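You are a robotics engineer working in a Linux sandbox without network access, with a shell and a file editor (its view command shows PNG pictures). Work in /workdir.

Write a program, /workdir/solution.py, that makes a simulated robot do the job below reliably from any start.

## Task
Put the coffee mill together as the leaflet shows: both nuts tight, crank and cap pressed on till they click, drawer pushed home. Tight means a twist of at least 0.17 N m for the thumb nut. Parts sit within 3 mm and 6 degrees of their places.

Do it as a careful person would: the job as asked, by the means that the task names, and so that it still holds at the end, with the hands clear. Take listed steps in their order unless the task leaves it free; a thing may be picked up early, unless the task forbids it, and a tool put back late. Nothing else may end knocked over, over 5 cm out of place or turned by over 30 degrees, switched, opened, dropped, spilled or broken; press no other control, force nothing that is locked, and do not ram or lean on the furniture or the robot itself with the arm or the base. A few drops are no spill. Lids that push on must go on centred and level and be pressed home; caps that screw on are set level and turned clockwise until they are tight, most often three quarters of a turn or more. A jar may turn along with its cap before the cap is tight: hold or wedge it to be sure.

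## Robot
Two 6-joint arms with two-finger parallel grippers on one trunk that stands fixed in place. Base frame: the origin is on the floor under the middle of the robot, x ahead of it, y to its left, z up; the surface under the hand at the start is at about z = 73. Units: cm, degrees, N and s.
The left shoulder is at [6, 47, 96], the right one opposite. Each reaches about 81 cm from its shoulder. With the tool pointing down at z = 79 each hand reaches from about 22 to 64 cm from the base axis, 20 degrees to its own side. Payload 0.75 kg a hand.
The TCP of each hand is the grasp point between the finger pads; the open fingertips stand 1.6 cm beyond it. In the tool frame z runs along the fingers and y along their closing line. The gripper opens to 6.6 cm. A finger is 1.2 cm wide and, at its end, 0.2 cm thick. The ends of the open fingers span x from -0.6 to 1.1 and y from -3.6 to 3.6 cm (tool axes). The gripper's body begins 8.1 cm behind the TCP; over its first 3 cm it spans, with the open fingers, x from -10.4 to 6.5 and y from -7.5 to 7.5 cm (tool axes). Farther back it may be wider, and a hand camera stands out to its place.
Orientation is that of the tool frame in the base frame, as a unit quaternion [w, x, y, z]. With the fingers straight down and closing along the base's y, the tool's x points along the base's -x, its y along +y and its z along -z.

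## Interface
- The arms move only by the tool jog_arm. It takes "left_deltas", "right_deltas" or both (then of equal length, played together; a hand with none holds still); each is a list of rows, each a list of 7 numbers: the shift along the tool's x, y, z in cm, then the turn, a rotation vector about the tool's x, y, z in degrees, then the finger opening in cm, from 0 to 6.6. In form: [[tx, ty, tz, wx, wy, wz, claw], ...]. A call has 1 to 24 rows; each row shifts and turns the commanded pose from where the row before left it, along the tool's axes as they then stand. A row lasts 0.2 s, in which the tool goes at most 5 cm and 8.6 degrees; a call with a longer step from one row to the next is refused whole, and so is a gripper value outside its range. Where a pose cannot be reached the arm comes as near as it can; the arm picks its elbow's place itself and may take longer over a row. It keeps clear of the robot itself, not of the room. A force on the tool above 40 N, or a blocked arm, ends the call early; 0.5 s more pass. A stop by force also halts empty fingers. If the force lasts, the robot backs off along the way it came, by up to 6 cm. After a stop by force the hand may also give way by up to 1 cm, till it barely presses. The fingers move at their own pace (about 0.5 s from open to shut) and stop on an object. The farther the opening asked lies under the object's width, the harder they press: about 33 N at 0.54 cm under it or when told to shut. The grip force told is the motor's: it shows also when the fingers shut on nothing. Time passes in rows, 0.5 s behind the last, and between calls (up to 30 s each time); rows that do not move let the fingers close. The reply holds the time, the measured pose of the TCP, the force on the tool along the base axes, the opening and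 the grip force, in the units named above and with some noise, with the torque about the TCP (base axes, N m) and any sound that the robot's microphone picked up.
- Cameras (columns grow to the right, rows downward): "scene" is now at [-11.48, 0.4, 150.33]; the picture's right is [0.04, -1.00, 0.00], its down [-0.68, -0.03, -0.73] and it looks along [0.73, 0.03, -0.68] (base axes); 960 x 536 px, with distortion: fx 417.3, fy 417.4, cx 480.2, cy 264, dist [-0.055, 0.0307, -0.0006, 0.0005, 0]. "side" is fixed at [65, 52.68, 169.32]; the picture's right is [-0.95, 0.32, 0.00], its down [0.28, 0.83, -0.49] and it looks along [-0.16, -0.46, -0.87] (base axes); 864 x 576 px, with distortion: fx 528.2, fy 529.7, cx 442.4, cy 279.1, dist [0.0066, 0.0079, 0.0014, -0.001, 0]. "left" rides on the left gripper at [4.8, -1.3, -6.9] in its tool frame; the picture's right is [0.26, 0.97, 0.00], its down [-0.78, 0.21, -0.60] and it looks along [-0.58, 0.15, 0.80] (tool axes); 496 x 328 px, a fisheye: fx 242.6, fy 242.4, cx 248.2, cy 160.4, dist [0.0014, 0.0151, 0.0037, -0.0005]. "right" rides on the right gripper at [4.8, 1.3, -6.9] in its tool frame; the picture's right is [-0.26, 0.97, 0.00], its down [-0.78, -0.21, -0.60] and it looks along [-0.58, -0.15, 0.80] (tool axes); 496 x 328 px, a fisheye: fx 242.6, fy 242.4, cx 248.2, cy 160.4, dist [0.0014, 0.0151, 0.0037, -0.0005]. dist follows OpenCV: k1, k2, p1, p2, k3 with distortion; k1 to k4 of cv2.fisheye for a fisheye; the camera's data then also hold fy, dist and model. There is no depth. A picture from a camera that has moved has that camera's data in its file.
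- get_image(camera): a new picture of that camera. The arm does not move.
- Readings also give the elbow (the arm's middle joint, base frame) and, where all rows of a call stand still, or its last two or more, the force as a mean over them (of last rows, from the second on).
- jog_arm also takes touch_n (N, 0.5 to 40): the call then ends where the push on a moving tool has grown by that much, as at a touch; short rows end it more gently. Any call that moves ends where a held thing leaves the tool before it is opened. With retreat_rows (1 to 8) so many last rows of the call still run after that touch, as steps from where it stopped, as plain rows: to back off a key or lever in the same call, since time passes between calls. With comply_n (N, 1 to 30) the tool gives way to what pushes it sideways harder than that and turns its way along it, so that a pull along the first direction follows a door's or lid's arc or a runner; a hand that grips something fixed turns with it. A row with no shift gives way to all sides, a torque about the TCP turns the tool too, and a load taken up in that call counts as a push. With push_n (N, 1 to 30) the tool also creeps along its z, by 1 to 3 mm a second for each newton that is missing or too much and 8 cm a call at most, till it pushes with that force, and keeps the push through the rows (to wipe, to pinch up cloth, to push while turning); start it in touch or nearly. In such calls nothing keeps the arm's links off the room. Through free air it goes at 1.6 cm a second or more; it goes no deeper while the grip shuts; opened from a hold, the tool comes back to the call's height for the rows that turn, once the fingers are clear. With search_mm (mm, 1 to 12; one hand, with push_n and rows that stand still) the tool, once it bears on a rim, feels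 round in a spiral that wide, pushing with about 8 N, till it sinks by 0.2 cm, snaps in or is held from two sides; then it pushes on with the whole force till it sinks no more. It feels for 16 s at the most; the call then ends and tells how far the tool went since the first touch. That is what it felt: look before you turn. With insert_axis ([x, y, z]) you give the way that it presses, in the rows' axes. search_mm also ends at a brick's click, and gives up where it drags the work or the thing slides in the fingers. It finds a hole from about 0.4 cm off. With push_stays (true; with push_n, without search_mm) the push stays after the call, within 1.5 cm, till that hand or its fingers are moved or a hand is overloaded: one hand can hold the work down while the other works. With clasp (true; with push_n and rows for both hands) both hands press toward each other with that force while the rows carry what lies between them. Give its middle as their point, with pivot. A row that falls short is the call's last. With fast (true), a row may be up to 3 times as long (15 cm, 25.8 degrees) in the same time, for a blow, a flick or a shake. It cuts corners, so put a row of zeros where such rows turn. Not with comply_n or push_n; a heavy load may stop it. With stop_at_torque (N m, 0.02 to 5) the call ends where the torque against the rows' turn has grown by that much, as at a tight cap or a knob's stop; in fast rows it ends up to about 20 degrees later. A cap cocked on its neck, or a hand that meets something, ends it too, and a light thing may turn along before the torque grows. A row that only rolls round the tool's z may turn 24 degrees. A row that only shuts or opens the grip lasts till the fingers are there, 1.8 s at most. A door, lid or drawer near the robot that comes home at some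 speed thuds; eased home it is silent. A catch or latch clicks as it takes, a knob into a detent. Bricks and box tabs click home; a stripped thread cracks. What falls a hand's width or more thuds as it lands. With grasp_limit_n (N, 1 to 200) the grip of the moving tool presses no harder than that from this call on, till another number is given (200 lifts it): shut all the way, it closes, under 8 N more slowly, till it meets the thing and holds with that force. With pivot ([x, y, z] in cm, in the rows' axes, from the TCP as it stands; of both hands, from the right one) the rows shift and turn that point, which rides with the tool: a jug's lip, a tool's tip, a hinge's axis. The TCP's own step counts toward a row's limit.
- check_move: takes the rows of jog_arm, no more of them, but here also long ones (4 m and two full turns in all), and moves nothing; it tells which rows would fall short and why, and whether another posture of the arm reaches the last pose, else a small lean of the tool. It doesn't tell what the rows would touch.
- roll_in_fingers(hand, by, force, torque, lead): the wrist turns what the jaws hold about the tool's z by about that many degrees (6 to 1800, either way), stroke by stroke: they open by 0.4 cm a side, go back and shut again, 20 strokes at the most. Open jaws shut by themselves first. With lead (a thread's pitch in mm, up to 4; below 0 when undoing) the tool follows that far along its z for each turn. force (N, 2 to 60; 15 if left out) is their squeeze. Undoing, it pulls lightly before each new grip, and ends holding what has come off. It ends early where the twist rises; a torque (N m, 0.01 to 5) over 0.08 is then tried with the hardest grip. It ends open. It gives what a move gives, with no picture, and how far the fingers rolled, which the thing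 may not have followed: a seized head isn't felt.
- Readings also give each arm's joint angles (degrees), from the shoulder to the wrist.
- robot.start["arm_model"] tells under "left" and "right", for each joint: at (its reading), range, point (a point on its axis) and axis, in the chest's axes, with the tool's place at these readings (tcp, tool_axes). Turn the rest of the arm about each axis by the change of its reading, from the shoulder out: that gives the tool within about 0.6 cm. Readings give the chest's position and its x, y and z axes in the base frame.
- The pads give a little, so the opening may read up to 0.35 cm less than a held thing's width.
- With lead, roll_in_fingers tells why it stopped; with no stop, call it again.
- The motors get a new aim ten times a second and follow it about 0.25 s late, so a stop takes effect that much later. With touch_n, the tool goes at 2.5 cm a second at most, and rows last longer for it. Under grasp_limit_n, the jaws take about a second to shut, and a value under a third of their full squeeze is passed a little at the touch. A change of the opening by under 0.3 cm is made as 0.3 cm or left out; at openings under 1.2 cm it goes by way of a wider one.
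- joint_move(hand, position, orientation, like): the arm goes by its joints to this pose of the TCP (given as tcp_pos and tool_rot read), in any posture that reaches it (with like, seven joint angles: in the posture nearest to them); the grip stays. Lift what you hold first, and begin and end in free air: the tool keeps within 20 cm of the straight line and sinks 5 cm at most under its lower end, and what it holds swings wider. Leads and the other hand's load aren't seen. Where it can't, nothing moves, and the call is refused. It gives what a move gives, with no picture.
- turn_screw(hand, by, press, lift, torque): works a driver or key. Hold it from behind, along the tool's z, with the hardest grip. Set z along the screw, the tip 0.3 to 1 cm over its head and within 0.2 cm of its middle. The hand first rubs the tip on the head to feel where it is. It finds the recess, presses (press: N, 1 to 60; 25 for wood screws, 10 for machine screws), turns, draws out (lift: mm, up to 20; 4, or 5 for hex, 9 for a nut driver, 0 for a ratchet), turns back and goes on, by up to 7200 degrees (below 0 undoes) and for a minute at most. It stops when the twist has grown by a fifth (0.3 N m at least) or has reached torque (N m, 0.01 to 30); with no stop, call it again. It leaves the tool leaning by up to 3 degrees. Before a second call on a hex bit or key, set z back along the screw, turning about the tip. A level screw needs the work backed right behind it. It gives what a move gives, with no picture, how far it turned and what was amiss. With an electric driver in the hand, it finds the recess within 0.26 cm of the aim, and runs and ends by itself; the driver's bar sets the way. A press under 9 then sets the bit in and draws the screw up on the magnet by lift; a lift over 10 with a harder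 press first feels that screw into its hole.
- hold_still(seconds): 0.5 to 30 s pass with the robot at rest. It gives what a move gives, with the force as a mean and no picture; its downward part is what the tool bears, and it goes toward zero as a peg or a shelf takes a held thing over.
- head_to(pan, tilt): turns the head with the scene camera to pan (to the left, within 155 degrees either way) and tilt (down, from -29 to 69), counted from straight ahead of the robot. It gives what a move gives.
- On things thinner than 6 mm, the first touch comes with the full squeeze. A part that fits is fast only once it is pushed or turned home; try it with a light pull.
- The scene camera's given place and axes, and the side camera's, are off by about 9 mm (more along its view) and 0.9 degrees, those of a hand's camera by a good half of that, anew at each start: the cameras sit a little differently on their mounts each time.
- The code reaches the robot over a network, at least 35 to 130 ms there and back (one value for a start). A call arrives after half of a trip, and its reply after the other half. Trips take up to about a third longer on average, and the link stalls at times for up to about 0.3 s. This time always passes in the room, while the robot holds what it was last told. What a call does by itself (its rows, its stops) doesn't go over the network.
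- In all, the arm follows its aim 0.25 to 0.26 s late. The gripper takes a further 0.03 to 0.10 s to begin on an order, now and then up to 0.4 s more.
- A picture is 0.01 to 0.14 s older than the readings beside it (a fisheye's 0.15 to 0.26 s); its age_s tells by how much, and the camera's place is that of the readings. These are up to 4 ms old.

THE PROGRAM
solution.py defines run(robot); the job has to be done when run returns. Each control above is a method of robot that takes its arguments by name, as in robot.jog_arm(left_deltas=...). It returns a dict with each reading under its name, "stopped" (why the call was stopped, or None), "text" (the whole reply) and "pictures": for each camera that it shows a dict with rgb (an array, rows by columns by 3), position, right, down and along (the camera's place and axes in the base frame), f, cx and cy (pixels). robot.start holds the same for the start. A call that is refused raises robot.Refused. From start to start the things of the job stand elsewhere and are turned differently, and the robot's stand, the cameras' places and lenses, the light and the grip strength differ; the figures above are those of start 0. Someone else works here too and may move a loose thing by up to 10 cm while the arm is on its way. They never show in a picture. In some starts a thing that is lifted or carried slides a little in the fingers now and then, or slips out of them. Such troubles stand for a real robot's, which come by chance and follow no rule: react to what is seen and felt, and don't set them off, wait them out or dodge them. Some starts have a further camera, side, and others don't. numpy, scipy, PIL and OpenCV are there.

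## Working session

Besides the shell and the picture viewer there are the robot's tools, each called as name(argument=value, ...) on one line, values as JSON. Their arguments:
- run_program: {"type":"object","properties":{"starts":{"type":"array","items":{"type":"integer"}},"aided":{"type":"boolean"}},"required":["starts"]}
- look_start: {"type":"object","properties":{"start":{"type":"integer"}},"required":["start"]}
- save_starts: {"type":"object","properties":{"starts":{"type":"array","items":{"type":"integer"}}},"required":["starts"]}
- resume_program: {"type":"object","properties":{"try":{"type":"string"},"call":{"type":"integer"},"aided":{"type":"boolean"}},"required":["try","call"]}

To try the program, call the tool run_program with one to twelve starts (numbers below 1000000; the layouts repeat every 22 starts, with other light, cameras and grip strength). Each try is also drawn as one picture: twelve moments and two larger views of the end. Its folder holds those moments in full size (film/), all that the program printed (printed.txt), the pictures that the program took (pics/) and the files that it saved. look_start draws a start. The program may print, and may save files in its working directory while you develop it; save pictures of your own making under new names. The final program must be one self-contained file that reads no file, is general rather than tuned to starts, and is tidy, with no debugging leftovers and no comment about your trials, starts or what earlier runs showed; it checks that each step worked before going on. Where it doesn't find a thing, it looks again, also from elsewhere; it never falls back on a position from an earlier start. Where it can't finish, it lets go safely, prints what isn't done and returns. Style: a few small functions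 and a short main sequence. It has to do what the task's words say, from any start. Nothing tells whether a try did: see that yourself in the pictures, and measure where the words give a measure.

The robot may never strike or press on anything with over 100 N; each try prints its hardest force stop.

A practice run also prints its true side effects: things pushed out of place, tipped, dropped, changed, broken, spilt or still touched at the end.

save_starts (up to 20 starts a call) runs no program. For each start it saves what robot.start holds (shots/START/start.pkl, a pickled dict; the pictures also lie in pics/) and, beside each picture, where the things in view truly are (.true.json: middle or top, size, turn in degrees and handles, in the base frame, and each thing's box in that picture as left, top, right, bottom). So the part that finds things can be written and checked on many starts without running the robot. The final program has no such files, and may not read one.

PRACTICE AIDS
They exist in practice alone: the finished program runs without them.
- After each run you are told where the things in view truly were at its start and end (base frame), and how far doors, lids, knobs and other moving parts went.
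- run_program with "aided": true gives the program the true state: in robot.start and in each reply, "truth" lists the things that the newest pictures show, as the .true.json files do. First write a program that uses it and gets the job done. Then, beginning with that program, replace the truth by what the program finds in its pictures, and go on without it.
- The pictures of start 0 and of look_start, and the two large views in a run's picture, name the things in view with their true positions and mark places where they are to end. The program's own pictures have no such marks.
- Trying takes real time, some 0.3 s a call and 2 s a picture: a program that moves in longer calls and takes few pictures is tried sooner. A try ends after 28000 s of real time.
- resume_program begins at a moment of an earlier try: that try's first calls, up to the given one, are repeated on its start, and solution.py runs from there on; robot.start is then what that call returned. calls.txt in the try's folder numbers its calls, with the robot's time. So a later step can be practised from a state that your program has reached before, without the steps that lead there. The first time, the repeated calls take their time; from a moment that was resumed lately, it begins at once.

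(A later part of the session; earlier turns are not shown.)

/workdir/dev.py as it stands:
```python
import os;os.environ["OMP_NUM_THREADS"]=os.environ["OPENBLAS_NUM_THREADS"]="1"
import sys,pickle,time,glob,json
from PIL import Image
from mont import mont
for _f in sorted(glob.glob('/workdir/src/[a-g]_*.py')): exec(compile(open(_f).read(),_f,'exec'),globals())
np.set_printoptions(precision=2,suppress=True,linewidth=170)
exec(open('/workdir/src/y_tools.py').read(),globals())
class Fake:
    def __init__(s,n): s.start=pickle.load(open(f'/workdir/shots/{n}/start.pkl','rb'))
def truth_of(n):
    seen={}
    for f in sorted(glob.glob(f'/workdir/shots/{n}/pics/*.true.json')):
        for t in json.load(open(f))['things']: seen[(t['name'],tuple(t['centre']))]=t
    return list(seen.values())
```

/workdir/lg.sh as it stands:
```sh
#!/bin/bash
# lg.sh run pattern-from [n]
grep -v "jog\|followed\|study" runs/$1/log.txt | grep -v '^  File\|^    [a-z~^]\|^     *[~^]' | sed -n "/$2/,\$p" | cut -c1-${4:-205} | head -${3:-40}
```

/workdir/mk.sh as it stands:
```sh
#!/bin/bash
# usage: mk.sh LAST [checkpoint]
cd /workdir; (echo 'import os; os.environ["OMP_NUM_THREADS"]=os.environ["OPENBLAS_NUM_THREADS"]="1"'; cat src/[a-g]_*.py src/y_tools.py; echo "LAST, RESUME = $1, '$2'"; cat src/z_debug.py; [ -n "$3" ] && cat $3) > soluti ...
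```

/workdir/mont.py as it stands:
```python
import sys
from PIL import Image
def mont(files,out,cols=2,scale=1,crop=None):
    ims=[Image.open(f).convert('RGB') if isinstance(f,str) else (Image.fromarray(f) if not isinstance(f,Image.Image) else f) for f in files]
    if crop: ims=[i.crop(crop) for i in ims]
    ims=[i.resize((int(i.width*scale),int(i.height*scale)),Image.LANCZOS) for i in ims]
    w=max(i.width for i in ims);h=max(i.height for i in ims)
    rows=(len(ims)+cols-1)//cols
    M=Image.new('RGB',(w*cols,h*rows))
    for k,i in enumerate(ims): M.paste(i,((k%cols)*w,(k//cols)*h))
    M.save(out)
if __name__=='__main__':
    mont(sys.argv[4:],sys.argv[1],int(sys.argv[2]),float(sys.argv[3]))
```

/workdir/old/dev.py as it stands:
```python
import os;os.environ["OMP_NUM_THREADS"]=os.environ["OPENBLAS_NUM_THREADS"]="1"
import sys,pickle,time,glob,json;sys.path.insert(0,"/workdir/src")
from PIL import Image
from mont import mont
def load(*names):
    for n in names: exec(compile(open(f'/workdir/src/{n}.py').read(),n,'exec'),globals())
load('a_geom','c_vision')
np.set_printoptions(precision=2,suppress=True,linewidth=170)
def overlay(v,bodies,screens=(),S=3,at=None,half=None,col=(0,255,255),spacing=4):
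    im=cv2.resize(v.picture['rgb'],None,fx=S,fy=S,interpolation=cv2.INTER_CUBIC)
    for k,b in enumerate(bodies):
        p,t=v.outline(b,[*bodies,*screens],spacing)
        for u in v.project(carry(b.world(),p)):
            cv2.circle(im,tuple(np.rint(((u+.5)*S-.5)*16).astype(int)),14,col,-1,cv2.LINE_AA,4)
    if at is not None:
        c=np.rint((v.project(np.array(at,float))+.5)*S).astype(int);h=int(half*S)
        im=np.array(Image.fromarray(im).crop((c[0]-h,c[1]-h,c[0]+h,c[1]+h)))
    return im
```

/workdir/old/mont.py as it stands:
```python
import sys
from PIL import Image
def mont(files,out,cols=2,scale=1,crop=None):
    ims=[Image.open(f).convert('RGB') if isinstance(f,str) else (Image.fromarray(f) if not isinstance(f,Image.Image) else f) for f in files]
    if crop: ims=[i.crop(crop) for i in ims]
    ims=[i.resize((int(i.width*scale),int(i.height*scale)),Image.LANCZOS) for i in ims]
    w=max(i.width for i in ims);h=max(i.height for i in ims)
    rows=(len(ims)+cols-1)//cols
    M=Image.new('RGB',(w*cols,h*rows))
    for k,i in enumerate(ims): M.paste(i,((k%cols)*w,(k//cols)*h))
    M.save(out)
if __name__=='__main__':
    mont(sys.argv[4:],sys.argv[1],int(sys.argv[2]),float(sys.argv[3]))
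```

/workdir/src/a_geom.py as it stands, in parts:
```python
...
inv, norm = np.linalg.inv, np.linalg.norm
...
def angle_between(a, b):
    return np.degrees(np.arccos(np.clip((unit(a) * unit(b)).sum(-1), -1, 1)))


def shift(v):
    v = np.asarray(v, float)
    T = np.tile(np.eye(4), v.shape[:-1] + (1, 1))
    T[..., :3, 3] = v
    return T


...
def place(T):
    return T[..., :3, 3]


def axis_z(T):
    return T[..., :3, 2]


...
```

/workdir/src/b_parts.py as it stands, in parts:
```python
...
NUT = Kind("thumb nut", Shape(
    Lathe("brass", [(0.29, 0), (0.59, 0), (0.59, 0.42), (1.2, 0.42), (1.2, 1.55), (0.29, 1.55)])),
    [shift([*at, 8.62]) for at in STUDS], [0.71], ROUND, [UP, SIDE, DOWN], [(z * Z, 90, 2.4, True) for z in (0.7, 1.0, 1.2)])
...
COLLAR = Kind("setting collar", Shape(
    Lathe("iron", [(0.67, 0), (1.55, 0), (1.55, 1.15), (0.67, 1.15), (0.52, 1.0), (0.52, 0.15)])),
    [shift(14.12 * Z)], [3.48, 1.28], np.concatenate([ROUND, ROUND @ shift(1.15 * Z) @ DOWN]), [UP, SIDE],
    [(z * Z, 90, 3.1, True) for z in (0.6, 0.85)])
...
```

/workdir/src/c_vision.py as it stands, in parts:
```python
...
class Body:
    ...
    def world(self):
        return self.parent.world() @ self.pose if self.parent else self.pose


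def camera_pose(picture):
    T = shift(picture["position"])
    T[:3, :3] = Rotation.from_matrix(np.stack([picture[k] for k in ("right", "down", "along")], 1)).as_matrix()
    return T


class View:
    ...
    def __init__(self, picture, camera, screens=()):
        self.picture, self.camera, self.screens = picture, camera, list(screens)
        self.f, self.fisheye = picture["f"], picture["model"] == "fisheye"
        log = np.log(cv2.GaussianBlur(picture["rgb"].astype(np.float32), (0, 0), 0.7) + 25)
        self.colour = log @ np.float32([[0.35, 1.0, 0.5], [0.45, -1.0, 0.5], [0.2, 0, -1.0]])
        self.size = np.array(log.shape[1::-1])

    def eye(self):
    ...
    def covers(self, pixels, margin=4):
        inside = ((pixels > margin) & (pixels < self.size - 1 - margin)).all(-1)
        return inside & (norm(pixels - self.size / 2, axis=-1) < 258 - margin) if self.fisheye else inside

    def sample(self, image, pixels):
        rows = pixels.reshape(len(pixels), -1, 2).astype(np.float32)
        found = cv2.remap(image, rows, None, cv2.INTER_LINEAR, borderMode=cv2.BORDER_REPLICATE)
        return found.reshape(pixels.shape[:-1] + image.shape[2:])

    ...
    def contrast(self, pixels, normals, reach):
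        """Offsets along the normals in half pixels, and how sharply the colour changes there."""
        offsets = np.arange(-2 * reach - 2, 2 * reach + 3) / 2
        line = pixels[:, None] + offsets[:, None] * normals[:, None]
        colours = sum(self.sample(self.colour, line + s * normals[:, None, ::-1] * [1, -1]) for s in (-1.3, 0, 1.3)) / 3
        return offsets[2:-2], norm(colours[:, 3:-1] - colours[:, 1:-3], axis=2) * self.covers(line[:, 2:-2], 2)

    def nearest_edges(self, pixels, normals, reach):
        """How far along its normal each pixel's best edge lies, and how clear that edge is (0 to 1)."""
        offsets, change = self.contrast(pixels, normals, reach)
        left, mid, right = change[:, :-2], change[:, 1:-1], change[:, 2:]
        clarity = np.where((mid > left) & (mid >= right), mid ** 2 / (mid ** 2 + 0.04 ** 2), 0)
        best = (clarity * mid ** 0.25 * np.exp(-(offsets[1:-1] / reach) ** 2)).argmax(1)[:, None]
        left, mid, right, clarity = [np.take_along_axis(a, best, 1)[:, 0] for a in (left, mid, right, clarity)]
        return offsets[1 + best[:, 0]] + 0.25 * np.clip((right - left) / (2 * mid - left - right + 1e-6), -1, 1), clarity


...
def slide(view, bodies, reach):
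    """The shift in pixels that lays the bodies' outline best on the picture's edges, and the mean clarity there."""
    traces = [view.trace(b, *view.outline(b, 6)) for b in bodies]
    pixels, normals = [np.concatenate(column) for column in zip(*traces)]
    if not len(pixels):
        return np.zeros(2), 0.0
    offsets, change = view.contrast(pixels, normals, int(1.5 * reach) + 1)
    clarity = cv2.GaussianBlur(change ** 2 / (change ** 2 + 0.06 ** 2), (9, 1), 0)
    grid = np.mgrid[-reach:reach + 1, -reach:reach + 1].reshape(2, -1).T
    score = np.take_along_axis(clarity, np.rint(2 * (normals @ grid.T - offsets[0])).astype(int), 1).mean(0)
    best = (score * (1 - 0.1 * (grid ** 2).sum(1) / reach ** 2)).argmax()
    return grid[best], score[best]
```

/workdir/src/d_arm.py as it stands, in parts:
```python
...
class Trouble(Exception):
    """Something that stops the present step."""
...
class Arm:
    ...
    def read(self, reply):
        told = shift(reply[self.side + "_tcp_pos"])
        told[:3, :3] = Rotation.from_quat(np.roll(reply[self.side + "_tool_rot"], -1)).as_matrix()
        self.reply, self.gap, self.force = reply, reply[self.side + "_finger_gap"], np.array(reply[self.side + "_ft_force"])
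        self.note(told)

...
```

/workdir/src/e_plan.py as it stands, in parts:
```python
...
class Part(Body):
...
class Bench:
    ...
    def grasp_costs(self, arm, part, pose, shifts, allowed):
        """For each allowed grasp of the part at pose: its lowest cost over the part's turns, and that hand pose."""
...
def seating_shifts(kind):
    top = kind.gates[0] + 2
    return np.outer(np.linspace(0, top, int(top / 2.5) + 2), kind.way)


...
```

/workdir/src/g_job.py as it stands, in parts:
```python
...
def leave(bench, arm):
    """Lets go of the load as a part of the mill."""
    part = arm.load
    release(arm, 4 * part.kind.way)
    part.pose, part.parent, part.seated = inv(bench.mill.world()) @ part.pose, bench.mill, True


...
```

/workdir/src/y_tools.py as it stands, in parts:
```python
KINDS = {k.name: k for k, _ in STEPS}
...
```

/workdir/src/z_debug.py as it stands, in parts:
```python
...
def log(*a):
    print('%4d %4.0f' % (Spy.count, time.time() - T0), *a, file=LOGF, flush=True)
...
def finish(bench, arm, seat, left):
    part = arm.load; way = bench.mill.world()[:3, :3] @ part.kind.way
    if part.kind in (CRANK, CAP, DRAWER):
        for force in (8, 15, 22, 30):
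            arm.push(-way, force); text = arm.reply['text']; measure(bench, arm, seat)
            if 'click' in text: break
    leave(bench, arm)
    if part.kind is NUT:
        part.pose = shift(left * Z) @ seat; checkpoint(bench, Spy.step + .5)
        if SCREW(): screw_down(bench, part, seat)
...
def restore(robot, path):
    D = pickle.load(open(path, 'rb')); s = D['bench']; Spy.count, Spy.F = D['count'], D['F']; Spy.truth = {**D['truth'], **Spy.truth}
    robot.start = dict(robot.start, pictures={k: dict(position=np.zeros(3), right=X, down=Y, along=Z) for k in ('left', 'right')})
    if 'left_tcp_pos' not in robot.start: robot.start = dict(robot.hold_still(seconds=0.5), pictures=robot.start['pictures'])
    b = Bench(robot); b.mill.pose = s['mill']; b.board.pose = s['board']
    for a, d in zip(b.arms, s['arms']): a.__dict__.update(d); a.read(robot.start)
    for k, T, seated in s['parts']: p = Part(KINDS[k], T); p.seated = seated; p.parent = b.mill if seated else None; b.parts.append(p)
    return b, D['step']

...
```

```bash
cd /workdir; cat > t_col.py <<'E'
from dev import *
for run,n in (('023_start2',2),('023_start9',9)):
    D=pickle.load(open(f'runs/{run}/ck_6.pkl','rb'));s=D['bench']
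    b=Bench(Fake(n));b.mill.pose=s['mill'];b.board.pose=s['board']
    for a,d in zip(b.arms,s['arms']): a.__dict__.update(d)
    for k,T,seated in s['parts']:
        p=Part(KINDS[k],T);p.seated=seated;p.parent=b.mill if seated else None;b.parts.append(p)
        if seated: print(k,place(T),angle_between(axis_z(T),Z))
    p=[p for p in b.parts if p.kind is COLLAR][0];seat=b.mill.world()@COLLAR.seats[0]
    for a in b.arms:
        c=b.grasp_costs(a,p,seat,seating_shifts(COLLAR),COLLAR.seating)[0];print(a.side,c.min(),(c<np.inf).sum())
        c=b.grasp_costs(a,p,p.world(),np.outer([0,1.2,3.5],Z),COLLAR.seating)[0];print(a.side,c.min(),(c<np.inf).sum())
E
python3 t_col.py
```

```text
thumb nut [-4.44  4.44  8.75] 0.00011459347208369784
thumb nut [ 4.44 -4.44  8.73] 0.00011459347208369784
bean hopper [0.03 0.02 7.7 ] 0.1261442716862225
hopper lid [-0.05 -0.2  13.01] 0.4744348683623454
burr ring [-0.04  0.12  8.48] 0.3074494957293001
burr spindle [ 0.03 -0.01  7.71] 0.7106545182198049
left inf 0
left 1.477172026596604 8
right inf 0
right 0.8380977330474622 30
bean hopper [-0.07 -0.05  7.98] 1.35082678929158
hopper lid [ 0.16 -0.03 13.1 ] 1.2554069735487399
burr ring [ 0.13 -0.09  8.4 ] 0.19318548600405033
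thumb nut [-4.44  4.44  9.03] 0.00011459665254114654
thumb nut [ 4.44 -4.44  9.  ] 0.00011459665254114654
burr spindle [ 0.01 -0.02  7.75] 1.780314082802501
left inf 0
left inf 0
right inf 0
right 0.83133792102138 47
```

```bash
cd /workdir; ./lg.sh 023_start2 "CHECKPOINT 5 " 40 250; ./lg.sh 023_start9 "CHECKPOINT 5 " 40 250; grep -n "lid" runs/023_start2/printed.txt | head; ls runs/023_start2
```

```text
 376  291 CHECKPOINT 5 call 376
 388  300   locate hopper lid sup 0.88 [ 66.93 -23.15  75.68] tilt 0.8@-161 yaw 80.6 err [-0.23 -0.1   0.58] true tilt 0 [array([ 0.06, -0.21,  0.01, -0.05, -0.05, -0.06]), array([-0.06,  0.21, -0.02,  0.07,  0.05,  0.06])]
 388  300 > pick right hopper lid tilt 55 az 56 v depth 0.90
 402  306   eased True 6 [ 0.07  0.11 -1.19] left [-0.07 -0.03 -0.01  0.01  0.22  0.17]
 405  309 > insert 
 407  311 > pass_gate 5.2
 412  315   measure hopper lid off [ 0.16  0.14  6.44 -0.41  0.59 -0.08] sup 0.55 box 0.60 moved [-0.01  0.03  0.01] hand [-0.    0.16  0.14] mill [ 0.02 -0.21 -0.21] true [0.2, 0.3, 19.5, 0] est [ 0.17  0.15 19.7 ]
 416  316   eased True 4 [-0.09 -0.11 -0.89] left [-0.05 -0.01  0.02  0.14 -0.09 -0.36]
 418  318   measure hopper lid off [ 0.17  0.11  5.41  0.07 -0.1   0.23] sup 0.56 box 0.58 moved [-0.04  0.06 -0.22] hand [-0.02  0.21  0.05] mill [-0.07 -0.22  0.01] true [0.1, 0.2, 18.6, 0] est [ 0.17  0.11 18.67]
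 421  319   eased True 3 [-0.12 -0.09 -0.72] left [ 0.03  0.02  0.05  0.09 -0.2  -0.24]
 423  320   measure hopper lid off [-0.01 -0.01  4.66  0.   -0.12  0.26] sup 0.56 box 0.58 moved [-0.04  0.08 -0.19] hand [-0.05  0.23  0.08] mill [-0.06 -0.24 -0.05] true [-0.1, 0.0, 17.8, 0] est [-0.01 -0.01 17.92]
 423  320 > pass_gate 3.0
 427  323   measure hopper lid off [-0.08 -0.12  4.58  0.03  0.03  0.18] sup 0.54 box 0.56 moved [-0.02  0.03 -0.04] hand [-0.02  0.19  0.09] mill [-0.01 -0.25 -0.01] true [-0.1, 0.0, 17.7, 0] est [-0.08 -0.12 17.84]
 432  325   eased True 5 [ 0.11  0.13 -1.23] left [-0.05  0.05 -0.07 -0.09 -0.18  0.19]
 434  326   measure hopper lid off [ 0.11 -0.04  3.39  0.11 -0.09 -0.21] sup 0.55 box 0.59 moved [-0.05  0.11 -0.15] hand [-0.03  0.15  0.06] mill [-0.01 -0.25  0.11] true [0.0, 0.0, 16.5, 0] est [ 0.11 -0.05 16.65]
 438  329   eased True 4 [-0.09  0.04 -0.89] left [ 0.    0.01  0.03  0.08 -0.16  0.21]
 440  331   measure hopper lid off [-0.02 -0.03  2.49  0.01  0.12  0.02] sup 0.55 box 0.60 moved [-0.06  0.14 -0.15] hand [-0.03  0.14  0.06] mill [ 0.   -0.23  0.04] true [-0.1, 0.0, 15.6, 0] est [-0.02 -0.03 15.75]
 449  338   eased False 9 [ 0.04  0.03 -2.79] left [-0.1  -0.03 -0.88 -0.39  0.1   0.44]
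 451  339   measure hopper lid off [-0.05 -0.2   0.61  0.45  0.15  0.18] sup 0.60 box 0.60 moved [-0.    0.   -0.03] hand [-0.05  0.12  0.06] mill [ 0.02 -0.23 -0.27] true [0.0, 0.1, 13.7, 0] est [-0.05 -0.21 13.87]
 451  340 > release 
 453  341 CHECKPOINT 6 call 453
 462  348   locate setting collar sup 0.79 [ 42.33 -12.43  75.24] tilt 0.5@-144 yaw -34.4 err [-0.11 -0.12  0.2 ] true tilt 0 [array([ 0.11, -0.05,  0.05, -0.01, -0.05, -0.01]), array([-0.11,  0.05, -0.05,  0.  ,  0.04,  0.03])]
 462  348 Traceback (most recent call last):
<run_path>.Trouble: no way to take the setting collar

 377  294 CHECKPOINT 5 call 377
 388  301   locate hopper lid sup 0.73 [ 42.19 -25.06  74.97] tilt 1.5@-134 yaw -27.8 err [-0.16 -0.11  0.32] true tilt 0 [array([ 0.09, -0.22, -0.02,  0.05, -0.06, -0.06]), array([-0.09,  0.22,  0.02, -0.03,  0.07,  0.04])]
 389  302 > pick right hopper lid tilt 48 az -50 ^ depth 0.90
 402  308   eased True 5 [-0.01 -0.06 -1.01] left [ 0.01 -0.    0.01  0.08 -0.08 -0.03]
 405  310 > insert 
 408  314 > pass_gate 5.2
 414  319   measure hopper lid off [ 0.17 -0.11  6.47 -1.3   0.02  0.56] sup 0.68 box 0.62 moved [-0.01 -0.01 -0.68] hand [ 0.08  0.08 -0.02] mill [ 0.05 -0.24 -2.11] true [0.1, 0.0, 19.3, 1] est [ 0.17 -0.09 19.73]
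 417  321   eased True 3 [-0.14  0.14 -0.92] left [ 0.04 -0.04 -0.04  0.28 -0.23  0.04]
 419  322   measure hopper lid off [ 0.07 -0.12  5.76  0.67 -0.51 -0.11] sup 0.56 box 0.64 moved [0.   0.01 0.31] hand [ 0.06 -0.01  0.14] mill [ 0.02 -0.21 -1.97] true [-0.0, 0.1, 18.4, 0] est [ 0.06 -0.13 19.02]
 425  325   eased True 6 [-0.06  0.1  -1.06] left [ 0.03 -0.04  0.    0.23  0.04 -0.08]
 427  326   measure hopper lid off [-0.   -0.01  4.49 -0.3   0.43 -0.25] sup 0.62 box 0.61 moved [-0.01  0.01  0.05] hand [ 0.08  0.05 -0.05] mill [ 0.01 -0.22 -1.8 ] true [-0.0, 0.1, 17.3, 1] est [ 0.   -0.   17.75]
 427  326 > pass_gate 3.0
 431  331   measure hopper lid off [ 0.03  0.02  4.69  0.    0.41 -0.38] sup 0.56 box 0.60 moved [-0.    0.01  0.36] hand [0.05 0.06 0.16] mill [-0.03 -0.22 -1.71] true [-0.0, 0.1, 17.3, 1] est [ 0.04  0.02 17.95]
 438  336   eased True 7 [-0.03 -0.03 -1.34] left [ 0.01  0.11  0.3   0.08 -0.3  -0.  ]
 440  337   measure hopper lid off [ 0.04 -0.23  3.05 -1.25  0.39 -0.08] sup 0.60 box 0.55 moved [ 0. -0. -0.] hand [0.06 0.03 0.12] mill [-0.06 -0.22 -1.69] true [-0.1, -0.1, 15.7, 2] est [ 0.05 -0.21 16.31]
 445  341   eased True 5 [-0.02  0.22 -0.55] left [ 0.03 -0.02  0.02 -0.07 -0.19 -0.03]
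 447  342   measure hopper lid off [-0.05 -0.08  2.52 -0.93  0.55  0.11] sup 0.57 box 0.60 moved [ 0.   -0.03 -0.81] hand [0.   0.03 0.14] mill [-0.08 -0.23 -1.78] true [-0.1, 0.1, 15.1, 1] est [-0.04 -0.07 15.78]
 455  348   eased False 8 [ 0.07  0.07 -2.82] left [-0.16 -0.07 -1.23 -0.44  0.52  0.12]
 457  350   measure hopper lid off [ 0.16 -0.03  0.7   1.25 -0.14  0.41] sup 0.63 box 0.66 moved [-0.    0.01  0.26] hand [ 0.07  0.01 -0.01] mill [-0.  -0.2 -2.3] true [0.1, 0.1, 13.5, 1] est [ 0.16 -0.05 13.96]
 457  350 > release 
 459  353 CHECKPOINT 6 call 459
 470  362   locate setting collar sup 0.69 [ 42.75 -38.4   74.75] tilt 0.9@-136 yaw -78.8 err [-0.1  -0.04  0.11] true tilt 0 [array([-0.  , -0.08, -0.03,  0.01, -0.01, -0.02]), array([0.01, 0.08, 0.02, 0.  , 0.01, 0.01])]
 470  362 Traceback (most recent call last):
<run_path>.Trouble: no way to take the setting collar

calls.txt
ck_0.pkl
ck_1.pkl
ck_2.pkl
ck_3.5.pkl
ck_3.pkl
ck_4.5.pkl
ck_4.pkl
ck_5.pkl
ck_6.pkl
film
film.png
log.txt
o_0069_locate.jpg
o_0085_study.jpg
o_0092_study.jpg
o_0093_measure.jpg
o_0097_study.jpg
o_0098_measure.jpg
o_0101_study.jpg
o_0102_measure.jpg
o_0107_study.jpg
o_0108_measure.jpg
o_0120_locate.jpg
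o_0135_study.jpg
o_0143_study.jpg
o_0144_measure.jpg
o_0146_study.jpg
o_0147_measure.jpg
o_0155_study.jpg
o_0156_measure.jpg
o_0160_study.jpg
o_0161_measure.jpg
o_0166_study.jpg
o_0167_measure.jpg
o_0173_study.jpg
o_0174_measure.jpg
o_0181_study.jpg
o_0182_measure.jpg
o_0193_locate.jpg
o_0209_study.jpg
o_0215_study.jpg
o_0216_measure.jpg
o_0219_study.jpg
o_0220_measure.jpg
o_0225_study.jpg
o_0226_measure.jpg
o_0230_study.jpg
o_0231_measure.jpg
o_0236_study.jpg
o_0237_measure.jpg
o_0248_study.jpg
o_0249_measure.jpg
o_0258_study.jpg
o_0259_measure.jpg
o_0270_locate.jpg
o_0286_study.jpg
o_0294_study.jpg
o_0295_measure.jpg
o_0299_study.jpg
o_0300_measure.jpg
o_0307_study.jpg
o_0308_measure.jpg
o_0310_study.jpg
o_0311_measure.jpg
o_0315_study.jpg
o_0316_measure.jpg
o_0328_locate.jpg
o_0346_study.jpg
o_0352_study.jpg
o_0353_measure.jpg
o_0359_study.jpg
o_0360_measure.jpg
o_0368_study.jpg
o_0369_measure.jpg
o_0373_study.jpg
o_0374_measure.jpg
o_0388_locate.jpg
o_0405_study.jpg
o_0411_study.jpg
o_0412_measure.jpg
o_0417_study.jpg
o_0418_measure.jpg
o_0422_study.jpg
o_0423_measure.jpg
o_0426_study.jpg
o_0427_measure.jpg
o_0433_study.jpg
o_0434_measure.jpg
o_0439_study.jpg
o_0440_measure.jpg
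o_0450_study.jpg
o_0451_measure.jpg
o_0462_locate.jpg
pics
printed.txt
rows.pkl
solution.py
```

```bash
cd /workdir; cat > t_col.py <<'E'
from dev import *
for run,n in (('023_start2',2),('023_start9',9)):
    D=pickle.load(open(f'runs/{run}/ck_6.pkl','rb'))
    for k,ts in D['truth'].items():
        for t in ts: print(k,t['centre'],t.get('size'),t['tilt'],t['yaw'])
E
python3 t_col.py; cat runs/023_start2/printed.txt; python3 - <<'E'
import json
d=json.load(open('/workdir/shots/2/pics/000_scene.true.json'));print(d.keys());
for t in d['things']:print(t)
E
ls start0 start0/pics
```

```text
thumb nut [51.3, 4.8, 83.9] [2.4, 2.4, 1.6] 0 -69.0
thumb nut [60.0, -4.1, 83.9] [2.4, 2.4, 1.6] 0 -169.0
bean hopper [55.7, 0.4, 84.8] [14.6, 5.7, 5.4] 0 -46.0
setting collar [42.4, -12.7, 75.1] [3.1, 3.1, 1.2] 0 -35.0
hopper lid [55.7, 0.4, 87.7] [5.6, 5.6, 1.7] 0 96.0
mill crank [55.3, 38.6, 74.6] [9.4, 2.4, 3.3] 0 -14.0
coffee mill board [54.5, 0.5, 73.7] [70.0, 26.0, 1.5] 0 -90.0
burr ring [55.6, 0.4, 83.6] [4.1, 4.1, 1.6] 0 -38.0
grounds drawer [39.8, 4.0, 76.1] [6.6, 11.3, 3.9] 15 -26.0
mill box [55.7, 0.4, 79.1] [12.8, 12.8, 9.3] 0 -90.0
burr spindle [55.7, 0.3, 87.1] [2.6, 2.6, 10.0] 0 123.0
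spindle cap [49.6, -9.0, 75.4] [1.8, 1.8, 1.8] 0 -130.0
coffee mill leaflet [81.7, 18.9, 86.3] [42.0, 19.3, 26.5] 0 -87.0
bean hopper [55.5, -4.6, 84.8] [14.6, 5.7, 5.4] 0 -47.0
spindle cap [63.9, -27.9, 75.4] [1.8, 1.8, 1.8] 0 104.0
mill crank [54.6, 27.8, 75.4] [9.4, 2.4, 3.3] 85 -59.0
setting collar [42.7, -37.8, 75.1] [3.1, 3.1, 1.2] 0 -78.0
hopper lid [55.5, -4.7, 87.7] [5.6, 5.6, 1.7] 0 95.0
burr ring [55.5, -4.7, 83.6] [4.1, 4.1, 1.6] 0 -77.0
coffee mill board [54.5, -4.5, 73.7] [70.0, 26.0, 1.5] 0 -90.0
thumb nut [51.3, -0.2, 83.9] [2.4, 2.4, 1.6] 0 -40.0
thumb nut [59.7, -9.3, 83.9] [2.4, 2.4, 1.6] 0 -16.0
mill box [55.5, -4.7, 79.1] [12.8, 12.8, 9.3] 0 -92.0
burr spindle [55.6, -4.8, 87.1] [2.6, 2.6, 10.0] 0 22.0
grounds drawer [42.1, 18.6, 76.4] [6.6, 11.3, 3.9] 0 167.0
coffee mill leaflet [79.8, 12.2, 86.3] [42.0, 19.3, 26.5] 0 -90.0
^^
  File "solution.py", line 846, in plan
    raise Trouble(f"no way to take the {kind.name}")
<run_path>.Trouble: no way to take the setting collar

dict_keys(['time_s', 'things'])
{'name': 'burr spindle', 'centre': [66.4, 23.8, 79.5], 'size': [2.6, 2.6, 10.0], 'yaw': 142.0, 'tilt': 0, 'foot_top_z': [74.5, 84.5], 'box': [418, 206, 429, 237]}
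{'name': 'burr ring', 'centre': [52.8, 24.7, 75.3], 'size': [4.1, 4.1, 1.6], 'yaw': 73.0, 'tilt': 0, 'foot_top_z': [74.5, 76.1], 'box': [397, 263, 417, 281]}
{'name': 'bean hopper', 'centre': [54.5, -14.5, 77.2], 'size': [14.6, 5.7, 5.4], 'yaw': 0.0, 'tilt': 0, 'foot_top_z': [74.5, 79.9], 'box': [572, 257, 601, 310]}
{'name': 'hopper lid', 'centre': [67.0, -23.7, 75.4], 'size': [5.6, 5.6, 1.7], 'yaw': 80.0, 'tilt': 0, 'foot_top_z': [74.5, 76.2], 'box': [608, 235, 634, 253]}
{'name': 'setting collar', 'centre': [42.4, -12.7, 75.1], 'size': [3.1, 3.1, 1.2], 'yaw': -35.0, 'tilt': 0, 'foot_top_z': [74.5, 75.7], 'box': [569, 318, 586, 334]}
{'name': 'grounds drawer', 'centre': [39.8, 4.0, 76.1], 'size': [6.6, 11.3, 3.9], 'yaw': -26.0, 'tilt': 15, 'foot_top_z': [72.7, 79.4], 'box': [463, 300, 520, 351]}
{'name': 'thumb nut', 'centre': [53.2, -27.4, 75.3], 'size': [2.4, 2.4, 1.6], 'yaw': -16.0, 'tilt': 0, 'foot_top_z': [74.5, 76.1], 'box': [638, 284, 651, 295]}
{'name': 'thumb nut', 'centre': [62.3, -29.7, 75.3], 'size': [2.4, 2.4, 1.6], 'yaw': -167.0, 'tilt': 0, 'foot_top_z': [74.5, 76.1], 'box': [643, 255, 655, 266]}
{'name': 'mill crank', 'centre': [55.3, 38.6, 74.6], 'size': [9.4, 2.4, 3.3], 'yaw': -14.0, 'tilt': 0, 'foot_top_z': [73.0, 76.3], 'box': [338, 244, 364, 281]}
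{'name': 'spindle cap', 'centre': [49.6, -9.0, 75.4], 'size': [1.8, 1.8, 1.8], 'yaw': -130.0, 'tilt': 0, 'foot_top_z': [74.5, 76.3], 'box': [554, 291, 563, 301]}
{'name': 'mill box', 'centre': [55.5, 0.5, 79.1], 'size': [12.8, 12.8, 9.3], 'yaw': -90.0, 'tilt': 0, 'foot_top_z': [74.5, 83.8], 'box': [484, 230, 546, 298]}
{'name': 'coffee mill board', 'centre': [54.5, 0.5, 73.7], 'size': [70.0, 26.0, 1.5], 'yaw': -90.0, 'tilt': 0, 'foot_top_z': [73.0, 74.5], 'box': [346, 228, 687, 344]}
start0:
pics

start0/pics:
000_left.json
000_left.png
000_right.json
000_right.png
000_scene.json
000_scene.png
000_side.json
000_side.png
```

View /workdir/runs/023_start2/o_0451_measure.jpg

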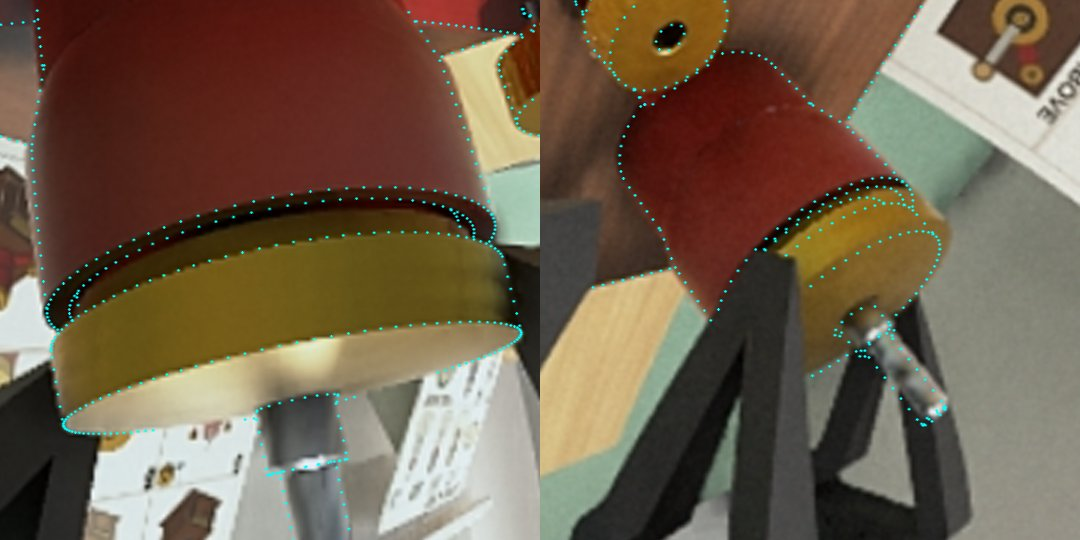

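View /workdir/runs/023_start2/film.png

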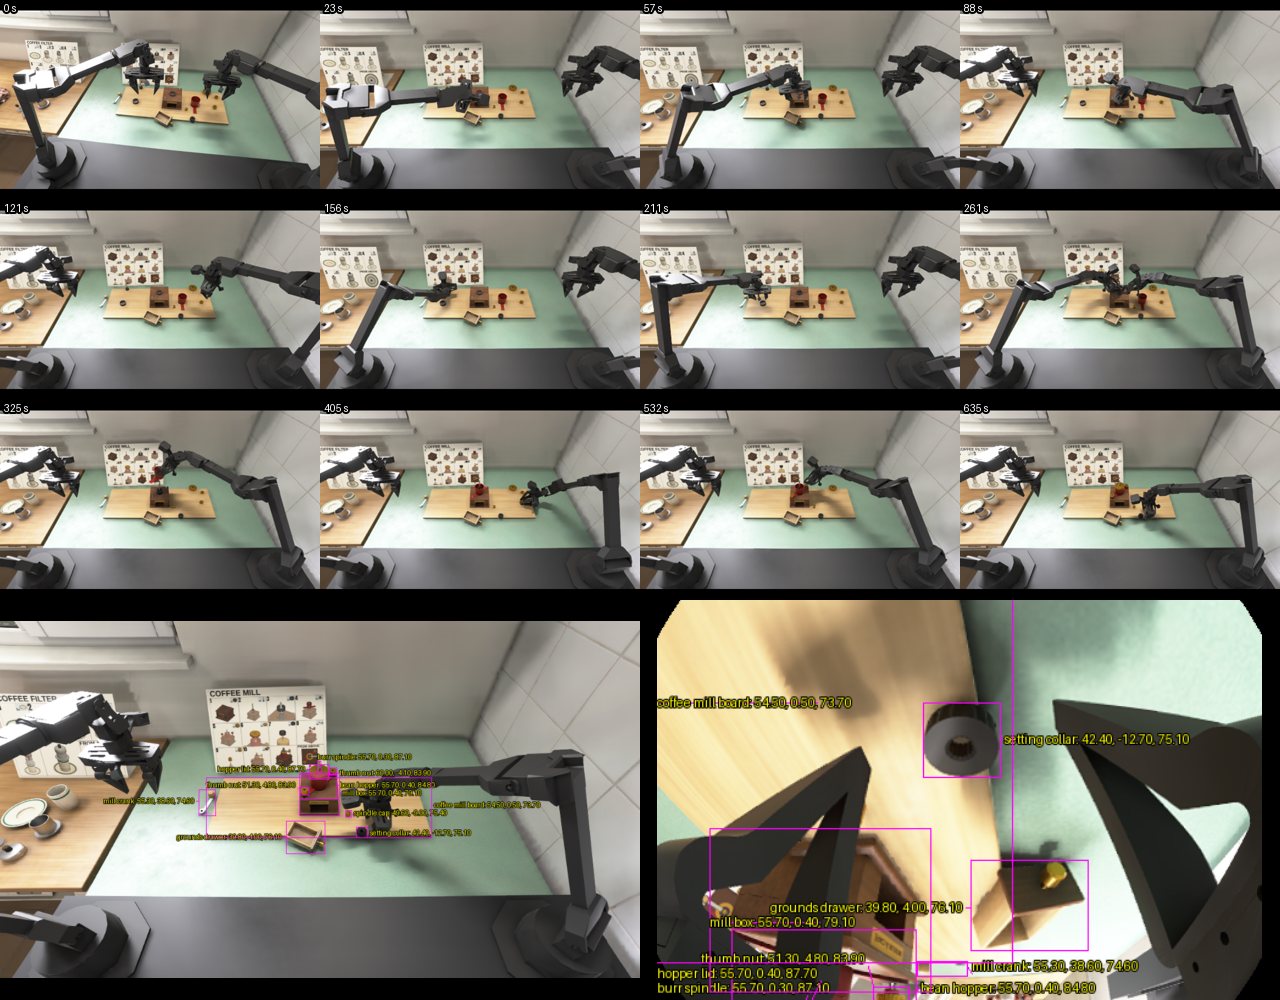

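```bash
cd /workdir; ./lg.sh 023_start11 "CHECKPOINT 4 " 24 250; ls runs/023_start11/*measure.jpg | tail -14
```

```text
 306  249 CHECKPOINT 4 call 306
 316  256   locate thumb nut sup 0.82 [ 54.54 -35.28  74.66] tilt 2.0@170 yaw -65.1 err [-0.1  -0.    0.12] true tilt 0 [array([ 0.04, -0.01,  0.03,  0.04, -0.01, -0.  ]), array([-0.04,  0.01, -0.03, -0.04,  0.01,  0.01])]
 316  256 > pick right thumb nut tilt 42 az 77 ^ depth 0.90
 330  263   eased True 5 [-0.02  0.13 -0.98] left [ 0.03 -0.01  0.02 -0.01  0.13 -0.24]
 333  266 > insert 
 334  268 > pass_gate 0.71
 341  275   measure thumb nut off [-0.14  0.06  1.8  -1.6   0.87  0.11] sup 0.79 box 0.51 moved [-0.01 -0.   -0.18] hand [-0.01  0.11 -0.1 ] mill [ 0.02 -0.12  0.04] true [4.3, -4.4, 10.8, 3] est [ 4.31 -4.36 11.19]
 345  277   eased True 4 [ 0.15 -0.05 -0.74] left [ 0.03 -0.01  0.15  0.11  0.12 -0.51]
 347  278   measure thumb nut off [ 0.   -0.05  0.98 -0.76  0.05  0.6 ] sup 0.78 box 0.52 moved [ 0.   -0.01 -0.08] hand [-0.    0.09 -0.06] mill [ 0.03 -0.12 -0.03] true [4.4, -4.4, 9.9, 2] est [ 4.44 -4.48 10.38]
 354  284   eased False 7 [ 0.    0.07 -0.77] left [-0.02 -0.02 -0.28 -0.31 -0.24  0.07]
 356  285   measure thumb nut off [0.02 0.02 0.49 0.86 0.47 0.07] sup 0.80 box 0.52 moved [ 0.   -0.01 -0.12] hand [ 0.01  0.09 -0.03] mill [ 0.07 -0.11 -0.15] true [4.5, -4.4, 9.4, 0] est [ 4.47 -4.43  9.88]
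 359  305   measure thumb nut off [ 0.14 -0.2   0.49  1.86  0.21 -4.72] sup 0.78 box 0.50 moved [-0.   -0.01 -0.19] hand [ 0.04  0.06 -0.1 ] mill [ 0.17 -0.42 -0.9 ] true [4.4, -4.3, 9.4, 0] est [ 4.58 -4.67  9.88]
 362  308   measure thumb nut off [-0.11 -0.05  0.52  4.15  0.07  0.16] sup 0.73 box 0.43 moved [0.02 0.06 1.96] hand [ 0.03  0.11 -0.22] mill [ 0.09 -0.44 -0.93] true [4.4, -4.4, 9.6, 1] est [ 4.33 -4.54  9.91]
 362  308   eased True 0 [0.11 0.04 0.54] left [ 0.11  0.04  0.54 -4.15 -0.02 -0.16]
 364  310   measure thumb nut off [-0.13 -0.01  0.49  5.82  0.41  0.08] sup 0.76 box 0.44 moved [-0.    0.02  0.54] hand [ 0.01  0.09 -0.23] mill [ 0.07 -0.46 -0.73] true [4.4, -4.4, 9.6, 1] est [ 4.31 -4.53  9.88]
 379  322   eased True 15 [ 0.13  0.01 -0.28] left [-0.07  0.04 -0.04 -0.09 -0.06  0.14]
 381  323   measure thumb nut off [-0.03  0.02  0.51  0.36 -0.1   0.69] sup 0.83 box 0.52 moved [ 0.   -0.    0.03] hand [-0.04  0.09 -0.09] mill [ 0.19 -0.59 -1.4 ] true [4.5, -4.3, 9.4, 0] est [ 4.41 -4.42  9.9 ]
 384  326   measure thumb nut off [-0.14  0.02  0.72 -0.71  0.31  0.56] sup 0.79 box 0.47 moved [-0.    0.    0.04] hand [-0.04  0.07 -0.08] mill [ 0.09 -0.63 -1.47] true [4.4, -4.4, 9.6, 1] est [ 4.3  -4.41 10.11]
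 384  326   eased True 0 [ 0.15 -0.01  0.34] left [ 0.15 -0.01  0.34  0.71 -0.32 -0.56]
 386  328   measure thumb nut off [-0.13  0.01  0.71 -0.53  0.31  0.83] sup 0.79 box 0.50 moved [-0.    0.    0.09] hand [-0.05  0.06 -0.1 ] mill [ 0.06 -0.62 -1.59] true [4.4, -4.4, 9.6, 1] est [ 4.31 -4.42 10.11]
 391  332   eased False 5 [ 0.14 -0.01 -0.5 ] left [-0.06 -0.12 -0.35 -0.65  0.04  0.56]
 393  334   measure thumb nut off [-0.03  0.06  0.5   0.38 -0.02 -0.94] sup 0.83 box 0.51 moved [-0.01  0.   -0.19] hand [-0.04  0.07 -0.14] mill [ 0.17 -0.61 -1.29] true [4.4, -4.4, 9.4, 0] est [ 4.41 -4.38  9.89]
 396  349   measure thumb nut off [-0.02 -0.03  0.55  0.69 -0.85  1.39] sup 0.83 box 0.48 moved [ 0.01 -0.02 -0.24] hand [-0.04  0.08 -0.1 ] mill [ 0.22 -0.74 -2.55] true [4.4, -4.4, 9.4, 0] est [ 4.41 -4.48  9.95]
 399  352   measure thumb nut off [-0.07 -0.13  0.76 -0.28  0.08  1.23] sup 0.81 box 0.54 moved [0.   0.01 0.23] hand [-0.03  0.03  0.05] mill [ 0.12 -0.77 -3.57] true [4.4, -4.4, 9.5, 0] est [ 4.37 -4.56 10.15]
runs/023_start11/o_0347_measure.jpg
runs/023_start11/o_0356_measure.jpg
runs/023_start11/o_0359_measure.jpg
runs/023_start11/o_0362_measure.jpg
runs/023_start11/o_0364_measure.jpg
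runs/023_start11/o_0381_measure.jpg
runs/023_start11/o_0384_measure.jpg
runs/023_start11/o_0386_measure.jpg
runs/023_start11/o_0393_measure.jpg
runs/023_start11/o_0396_measure.jpg
runs/023_start11/o_0399_measure.jpg
runs/023_start11/o_0401_measure.jpg
runs/023_start11/o_0408_measure.jpg
runs/023_start11/o_0411_measure.jpg
```

View /workdir/runs/023_start11/o_0356_measure.jpg

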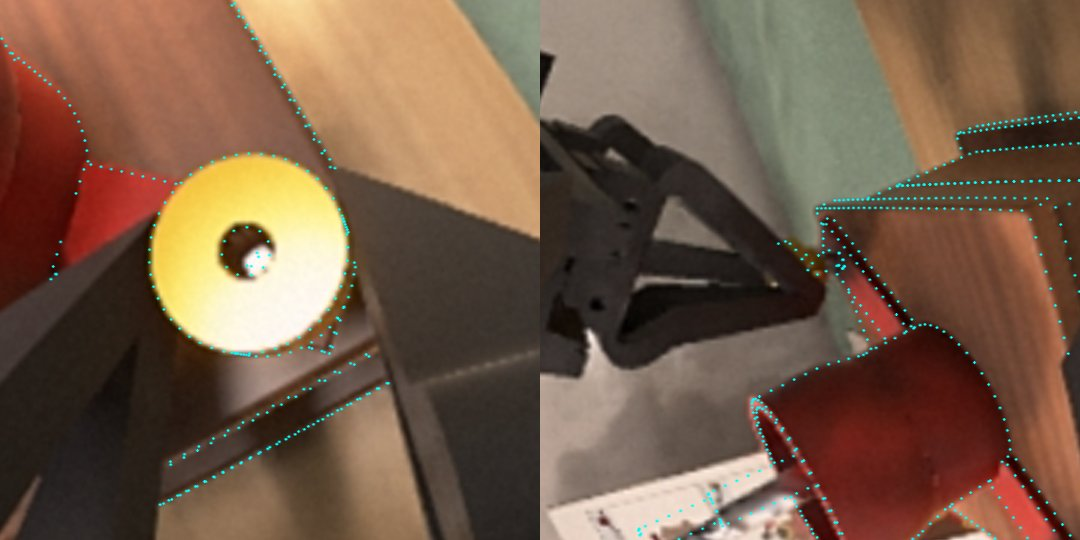

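```bash
cd /workdir; ls runs/023_start11/pics | sed -n '1,3p;150,156p'; cat > t_edge.py <<'E'
from dev import *
# mean profile across strong straight edges, normalised to 0..1, in stored values and in linear light
for run in ('023_start11','023_start2','023_start9','023_start6'):
  for side in('left','right'):
    fs=sorted(glob.glob(f'runs/{run}/pics/*_{side}.png'))[5:40:3];P=[]
    for f in fs:
        im=np.array(Image.open(f).convert('RGB')).astype(np.float32)[...,1]
        lines=cv2.createLineSegmentDetector().detect(im.astype(np.uint8))[0]
        for x0,y0,x1,y1 in lines.reshape(-1,4):
            a,b=np.array([x0,y0]),np.array([x1,y1]);L=norm(b-a)
            if L<25:continue
            t=(b-a)/L;n=t[::-1]*[1,-1];s=np.arange(-5,5.01,.25)
            g=(a+np.linspace(.3,.7,20)[:,None,None]*(b-a)+s[:,None]*n).astype(np.float32)
            p=cv2.remap(im,g,None,cv2.INTER_CUBIC).mean(0)
            if p[0]>p[-1]:p=p[::-1]
            if p[-1]-p[0]>110 and p[-1]<235 and p[0]<70 and abs(p[4]-p[0])<4 and abs(p[-5]-p[-1])<4:
                q=(p-p[0])/(p[-1]-p[0]);c=np.interp(.5,np.maximum.accumulate(q),s);P.append(np.interp(np.arange(-3,3.1,.5)+c,s,q))
    if P:print(run,side,len(P),np.mean(P,0))
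E
python3 t_edge.py
```

```text
000_left.json
000_left.png
000_right.json
286_right.png
287_left.json
287_left.png
295_right.json
295_right.png
299_right.json
299_right.png
023_start11 left 155 [ 0.   -0.   -0.02 -0.02  0.03  0.2   0.5   0.81  0.99  1.03  1.02  1.01  1.  ]
023_start11 right 120 [ 0.01  0.   -0.    0.    0.07  0.24  0.5   0.77  0.95  1.02  1.02  1.01  1.  ]
023_start2 left 190 [ 0.01  0.   -0.01 -0.01  0.04  0.21  0.5   0.81  0.99  1.03  1.02  1.    1.  ]
023_start2 right 182 [ 0.01  0.01 -0.   -0.02 -0.01  0.15  0.5   0.86  1.03  1.04  1.02  1.    1.  ]
023_start9 left 134 [ 0.   -0.   -0.    0.03  0.13  0.3   0.5   0.7   0.86  0.95  1.    1.01  1.01]
023_start9 right 92 [ 0.01  0.   -0.01  0.01  0.09  0.27  0.5   0.73  0.9   0.99  1.01  1.01  1.01]
023_start6 left 117 [ 0.   -0.   -0.01  0.02  0.1   0.28  0.5   0.72  0.88  0.97  1.    1.    1.  ]
023_start6 right 150 [ 0.   -0.   -0.01  0.    0.08  0.26  0.5   0.74  0.91  0.99  1.01  1.01  1.01]
```

```bash
cd /workdir; python3 - <<'E'
import re
p='src/c_vision.py';s=open(p).read()
s=s.replace('''        log = np.log(cv2.GaussianBlur(picture["rgb"].astype(np.float32), (0, 0), 0.7) + 25)
        self.colour = log @ np.float32([[0.35, 1.0, 0.5], [0.45, -1.0, 0.5], [0.2, 0, -1.0]])
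        self.size = np.array(log.shape[1::-1])
''','''        self.rgb = cv2.GaussianBlur(picture["rgb"].astype(np.float32), (0, 0), 0.7)
        self.size = np.array(self.rgb.shape[1::-1])
''')
s=s.replace('''def camera_pose(picture):''','''def tones(rgb):
    """Brightness, redness and yellowness, on a scale on which light and shade shift only the first."""
    return np.log(rgb + 25) @ np.float32([[0.35, 1.0, 0.5], [0.45, -1.0, 0.5], [0.2, 0, -1.0]])


def camera_pose(picture):''')
s=s.replace('''        """Offsets along the normals in half pixels, and how sharply the colour changes there."""''','''        """Offsets along the normals in half pixels, and how sharply the tones and the plain values change there."""''')
s=s.replace('''        colours = sum(self.sample(self.colour, line + s * normals[:, None, ::-1] * [1, -1]) for s in (-1.3, 0, 1.3)) / 3
        return offsets[2:-2], norm(colours[:, 3:-1] - colours[:, 1:-3], axis=2) * self.covers(line[:, 2:-2], 2)
''','''        rgb = sum(self.sample(self.rgb, line + s * normals[:, None, ::-1] * [1, -1]) for s in (-1.3, 0, 1.3)) / 3
        return offsets[2:-2], *[norm(c[:, 3:-1] - c[:, 1:-3], axis=2) * self.covers(line[:, 2:-2], 2) for c in (tones(rgb), rgb)]
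''')
s=s.replace('''        offsets, change = self.contrast(pixels, normals, reach)
        left, mid, right = change[:, :-2], change[:, 1:-1], change[:, 2:]
        clarity = np.where((mid > left) & (mid >= right), mid ** 2 / (mid ** 2 + 0.04 ** 2), 0)
        best = (clarity * mid ** 0.25 * np.exp(-(offsets[1:-1] / reach) ** 2)).argmax(1)[:, None]
''','''        offsets, change, plain = self.contrast(pixels, normals, reach)
        left, mid, right, change = plain[:, :-2], plain[:, 1:-1], plain[:, 2:], change[:, 1:-1]
        clarity = np.where((mid > left) & (mid >= right), change ** 2 / (change ** 2 + 0.04 ** 2), 0)
        best = (clarity * change ** 0.25 * np.exp(-(offsets[1:-1] / reach) ** 2)).argmax(1)[:, None]
''')
s=s.replace("offsets, change = view.contrast(pixels, normals, int(1.5 * reach) + 1)","offsets, change, _ = view.contrast(pixels, normals, int(1.5 * reach) + 1)")
open(p,'w').write(s)
p='src/z_debug.py';s=open(p).read()
s=s.replace('''    leave(bench, arm)
    if part.kind is NUT:
        part.pose = shift(left * Z) @ seat; checkpoint''','''    leave(bench, arm); part.pose = seat
    if part.kind is NUT:
        checkpoint''')
s=s.replace("p.parent = b.mill if seated else None; b.parts.append(p)","p.parent = b.mill if seated else None; b.parts.append(p); p.pose = min(p.kind.seats, key=lambda S: norm(place(S) - place(T))) if seated and p.kind is not NUT else T")
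open(p,'w').write(s)
E
grep -n "colour" src/*.py; grep CHECKP runs/023_start2/log.txt runs/023_start9/log.txt
cat > x6.py <<'E'
_sd=screw_down
def screw_down(*a):
    _sd(*a); raise Trouble('enough')
E
./mk.sh 10 /workdir/runs/023_start2/ck_4.5.pkl x6.py
```

```text
runs/023_start2/log.txt:  62   66 CHECKPOINT 0 call 62
runs/023_start2/log.txt: 110   98 CHECKPOINT 1 call 110
runs/023_start2/log.txt: 184  149 CHECKPOINT 2 call 184
runs/023_start2/log.txt: 261  208 CHECKPOINT 3 call 261
runs/023_start2/log.txt: 318  253 CHECKPOINT 3.5 call 318
runs/023_start2/log.txt: 318  253 CHECKPOINT 4 call 318
runs/023_start2/log.txt: 376  291 CHECKPOINT 4.5 call 376
runs/023_start2/log.txt: 376  291 CHECKPOINT 5 call 376
runs/023_start2/log.txt: 453  341 CHECKPOINT 6 call 453
runs/023_start9/log.txt:  62   63 CHECKPOINT 0 call 62
runs/023_start9/log.txt: 114  100 CHECKPOINT 1 call 114
runs/023_start9/log.txt: 188  149 CHECKPOINT 2 call 188
runs/023_start9/log.txt: 262  206 CHECKPOINT 3 call 262
runs/023_start9/log.txt: 319  244 CHECKPOINT 3.5 call 319
runs/023_start9/log.txt: 319  244 CHECKPOINT 4 call 319
runs/023_start9/log.txt: 377  294 CHECKPOINT 4.5 call 377
runs/023_start9/log.txt: 377  294 CHECKPOINT 5 call 377
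runs/023_start9/log.txt: 459  353 CHECKPOINT 6 call 459
1420 solution.py
```

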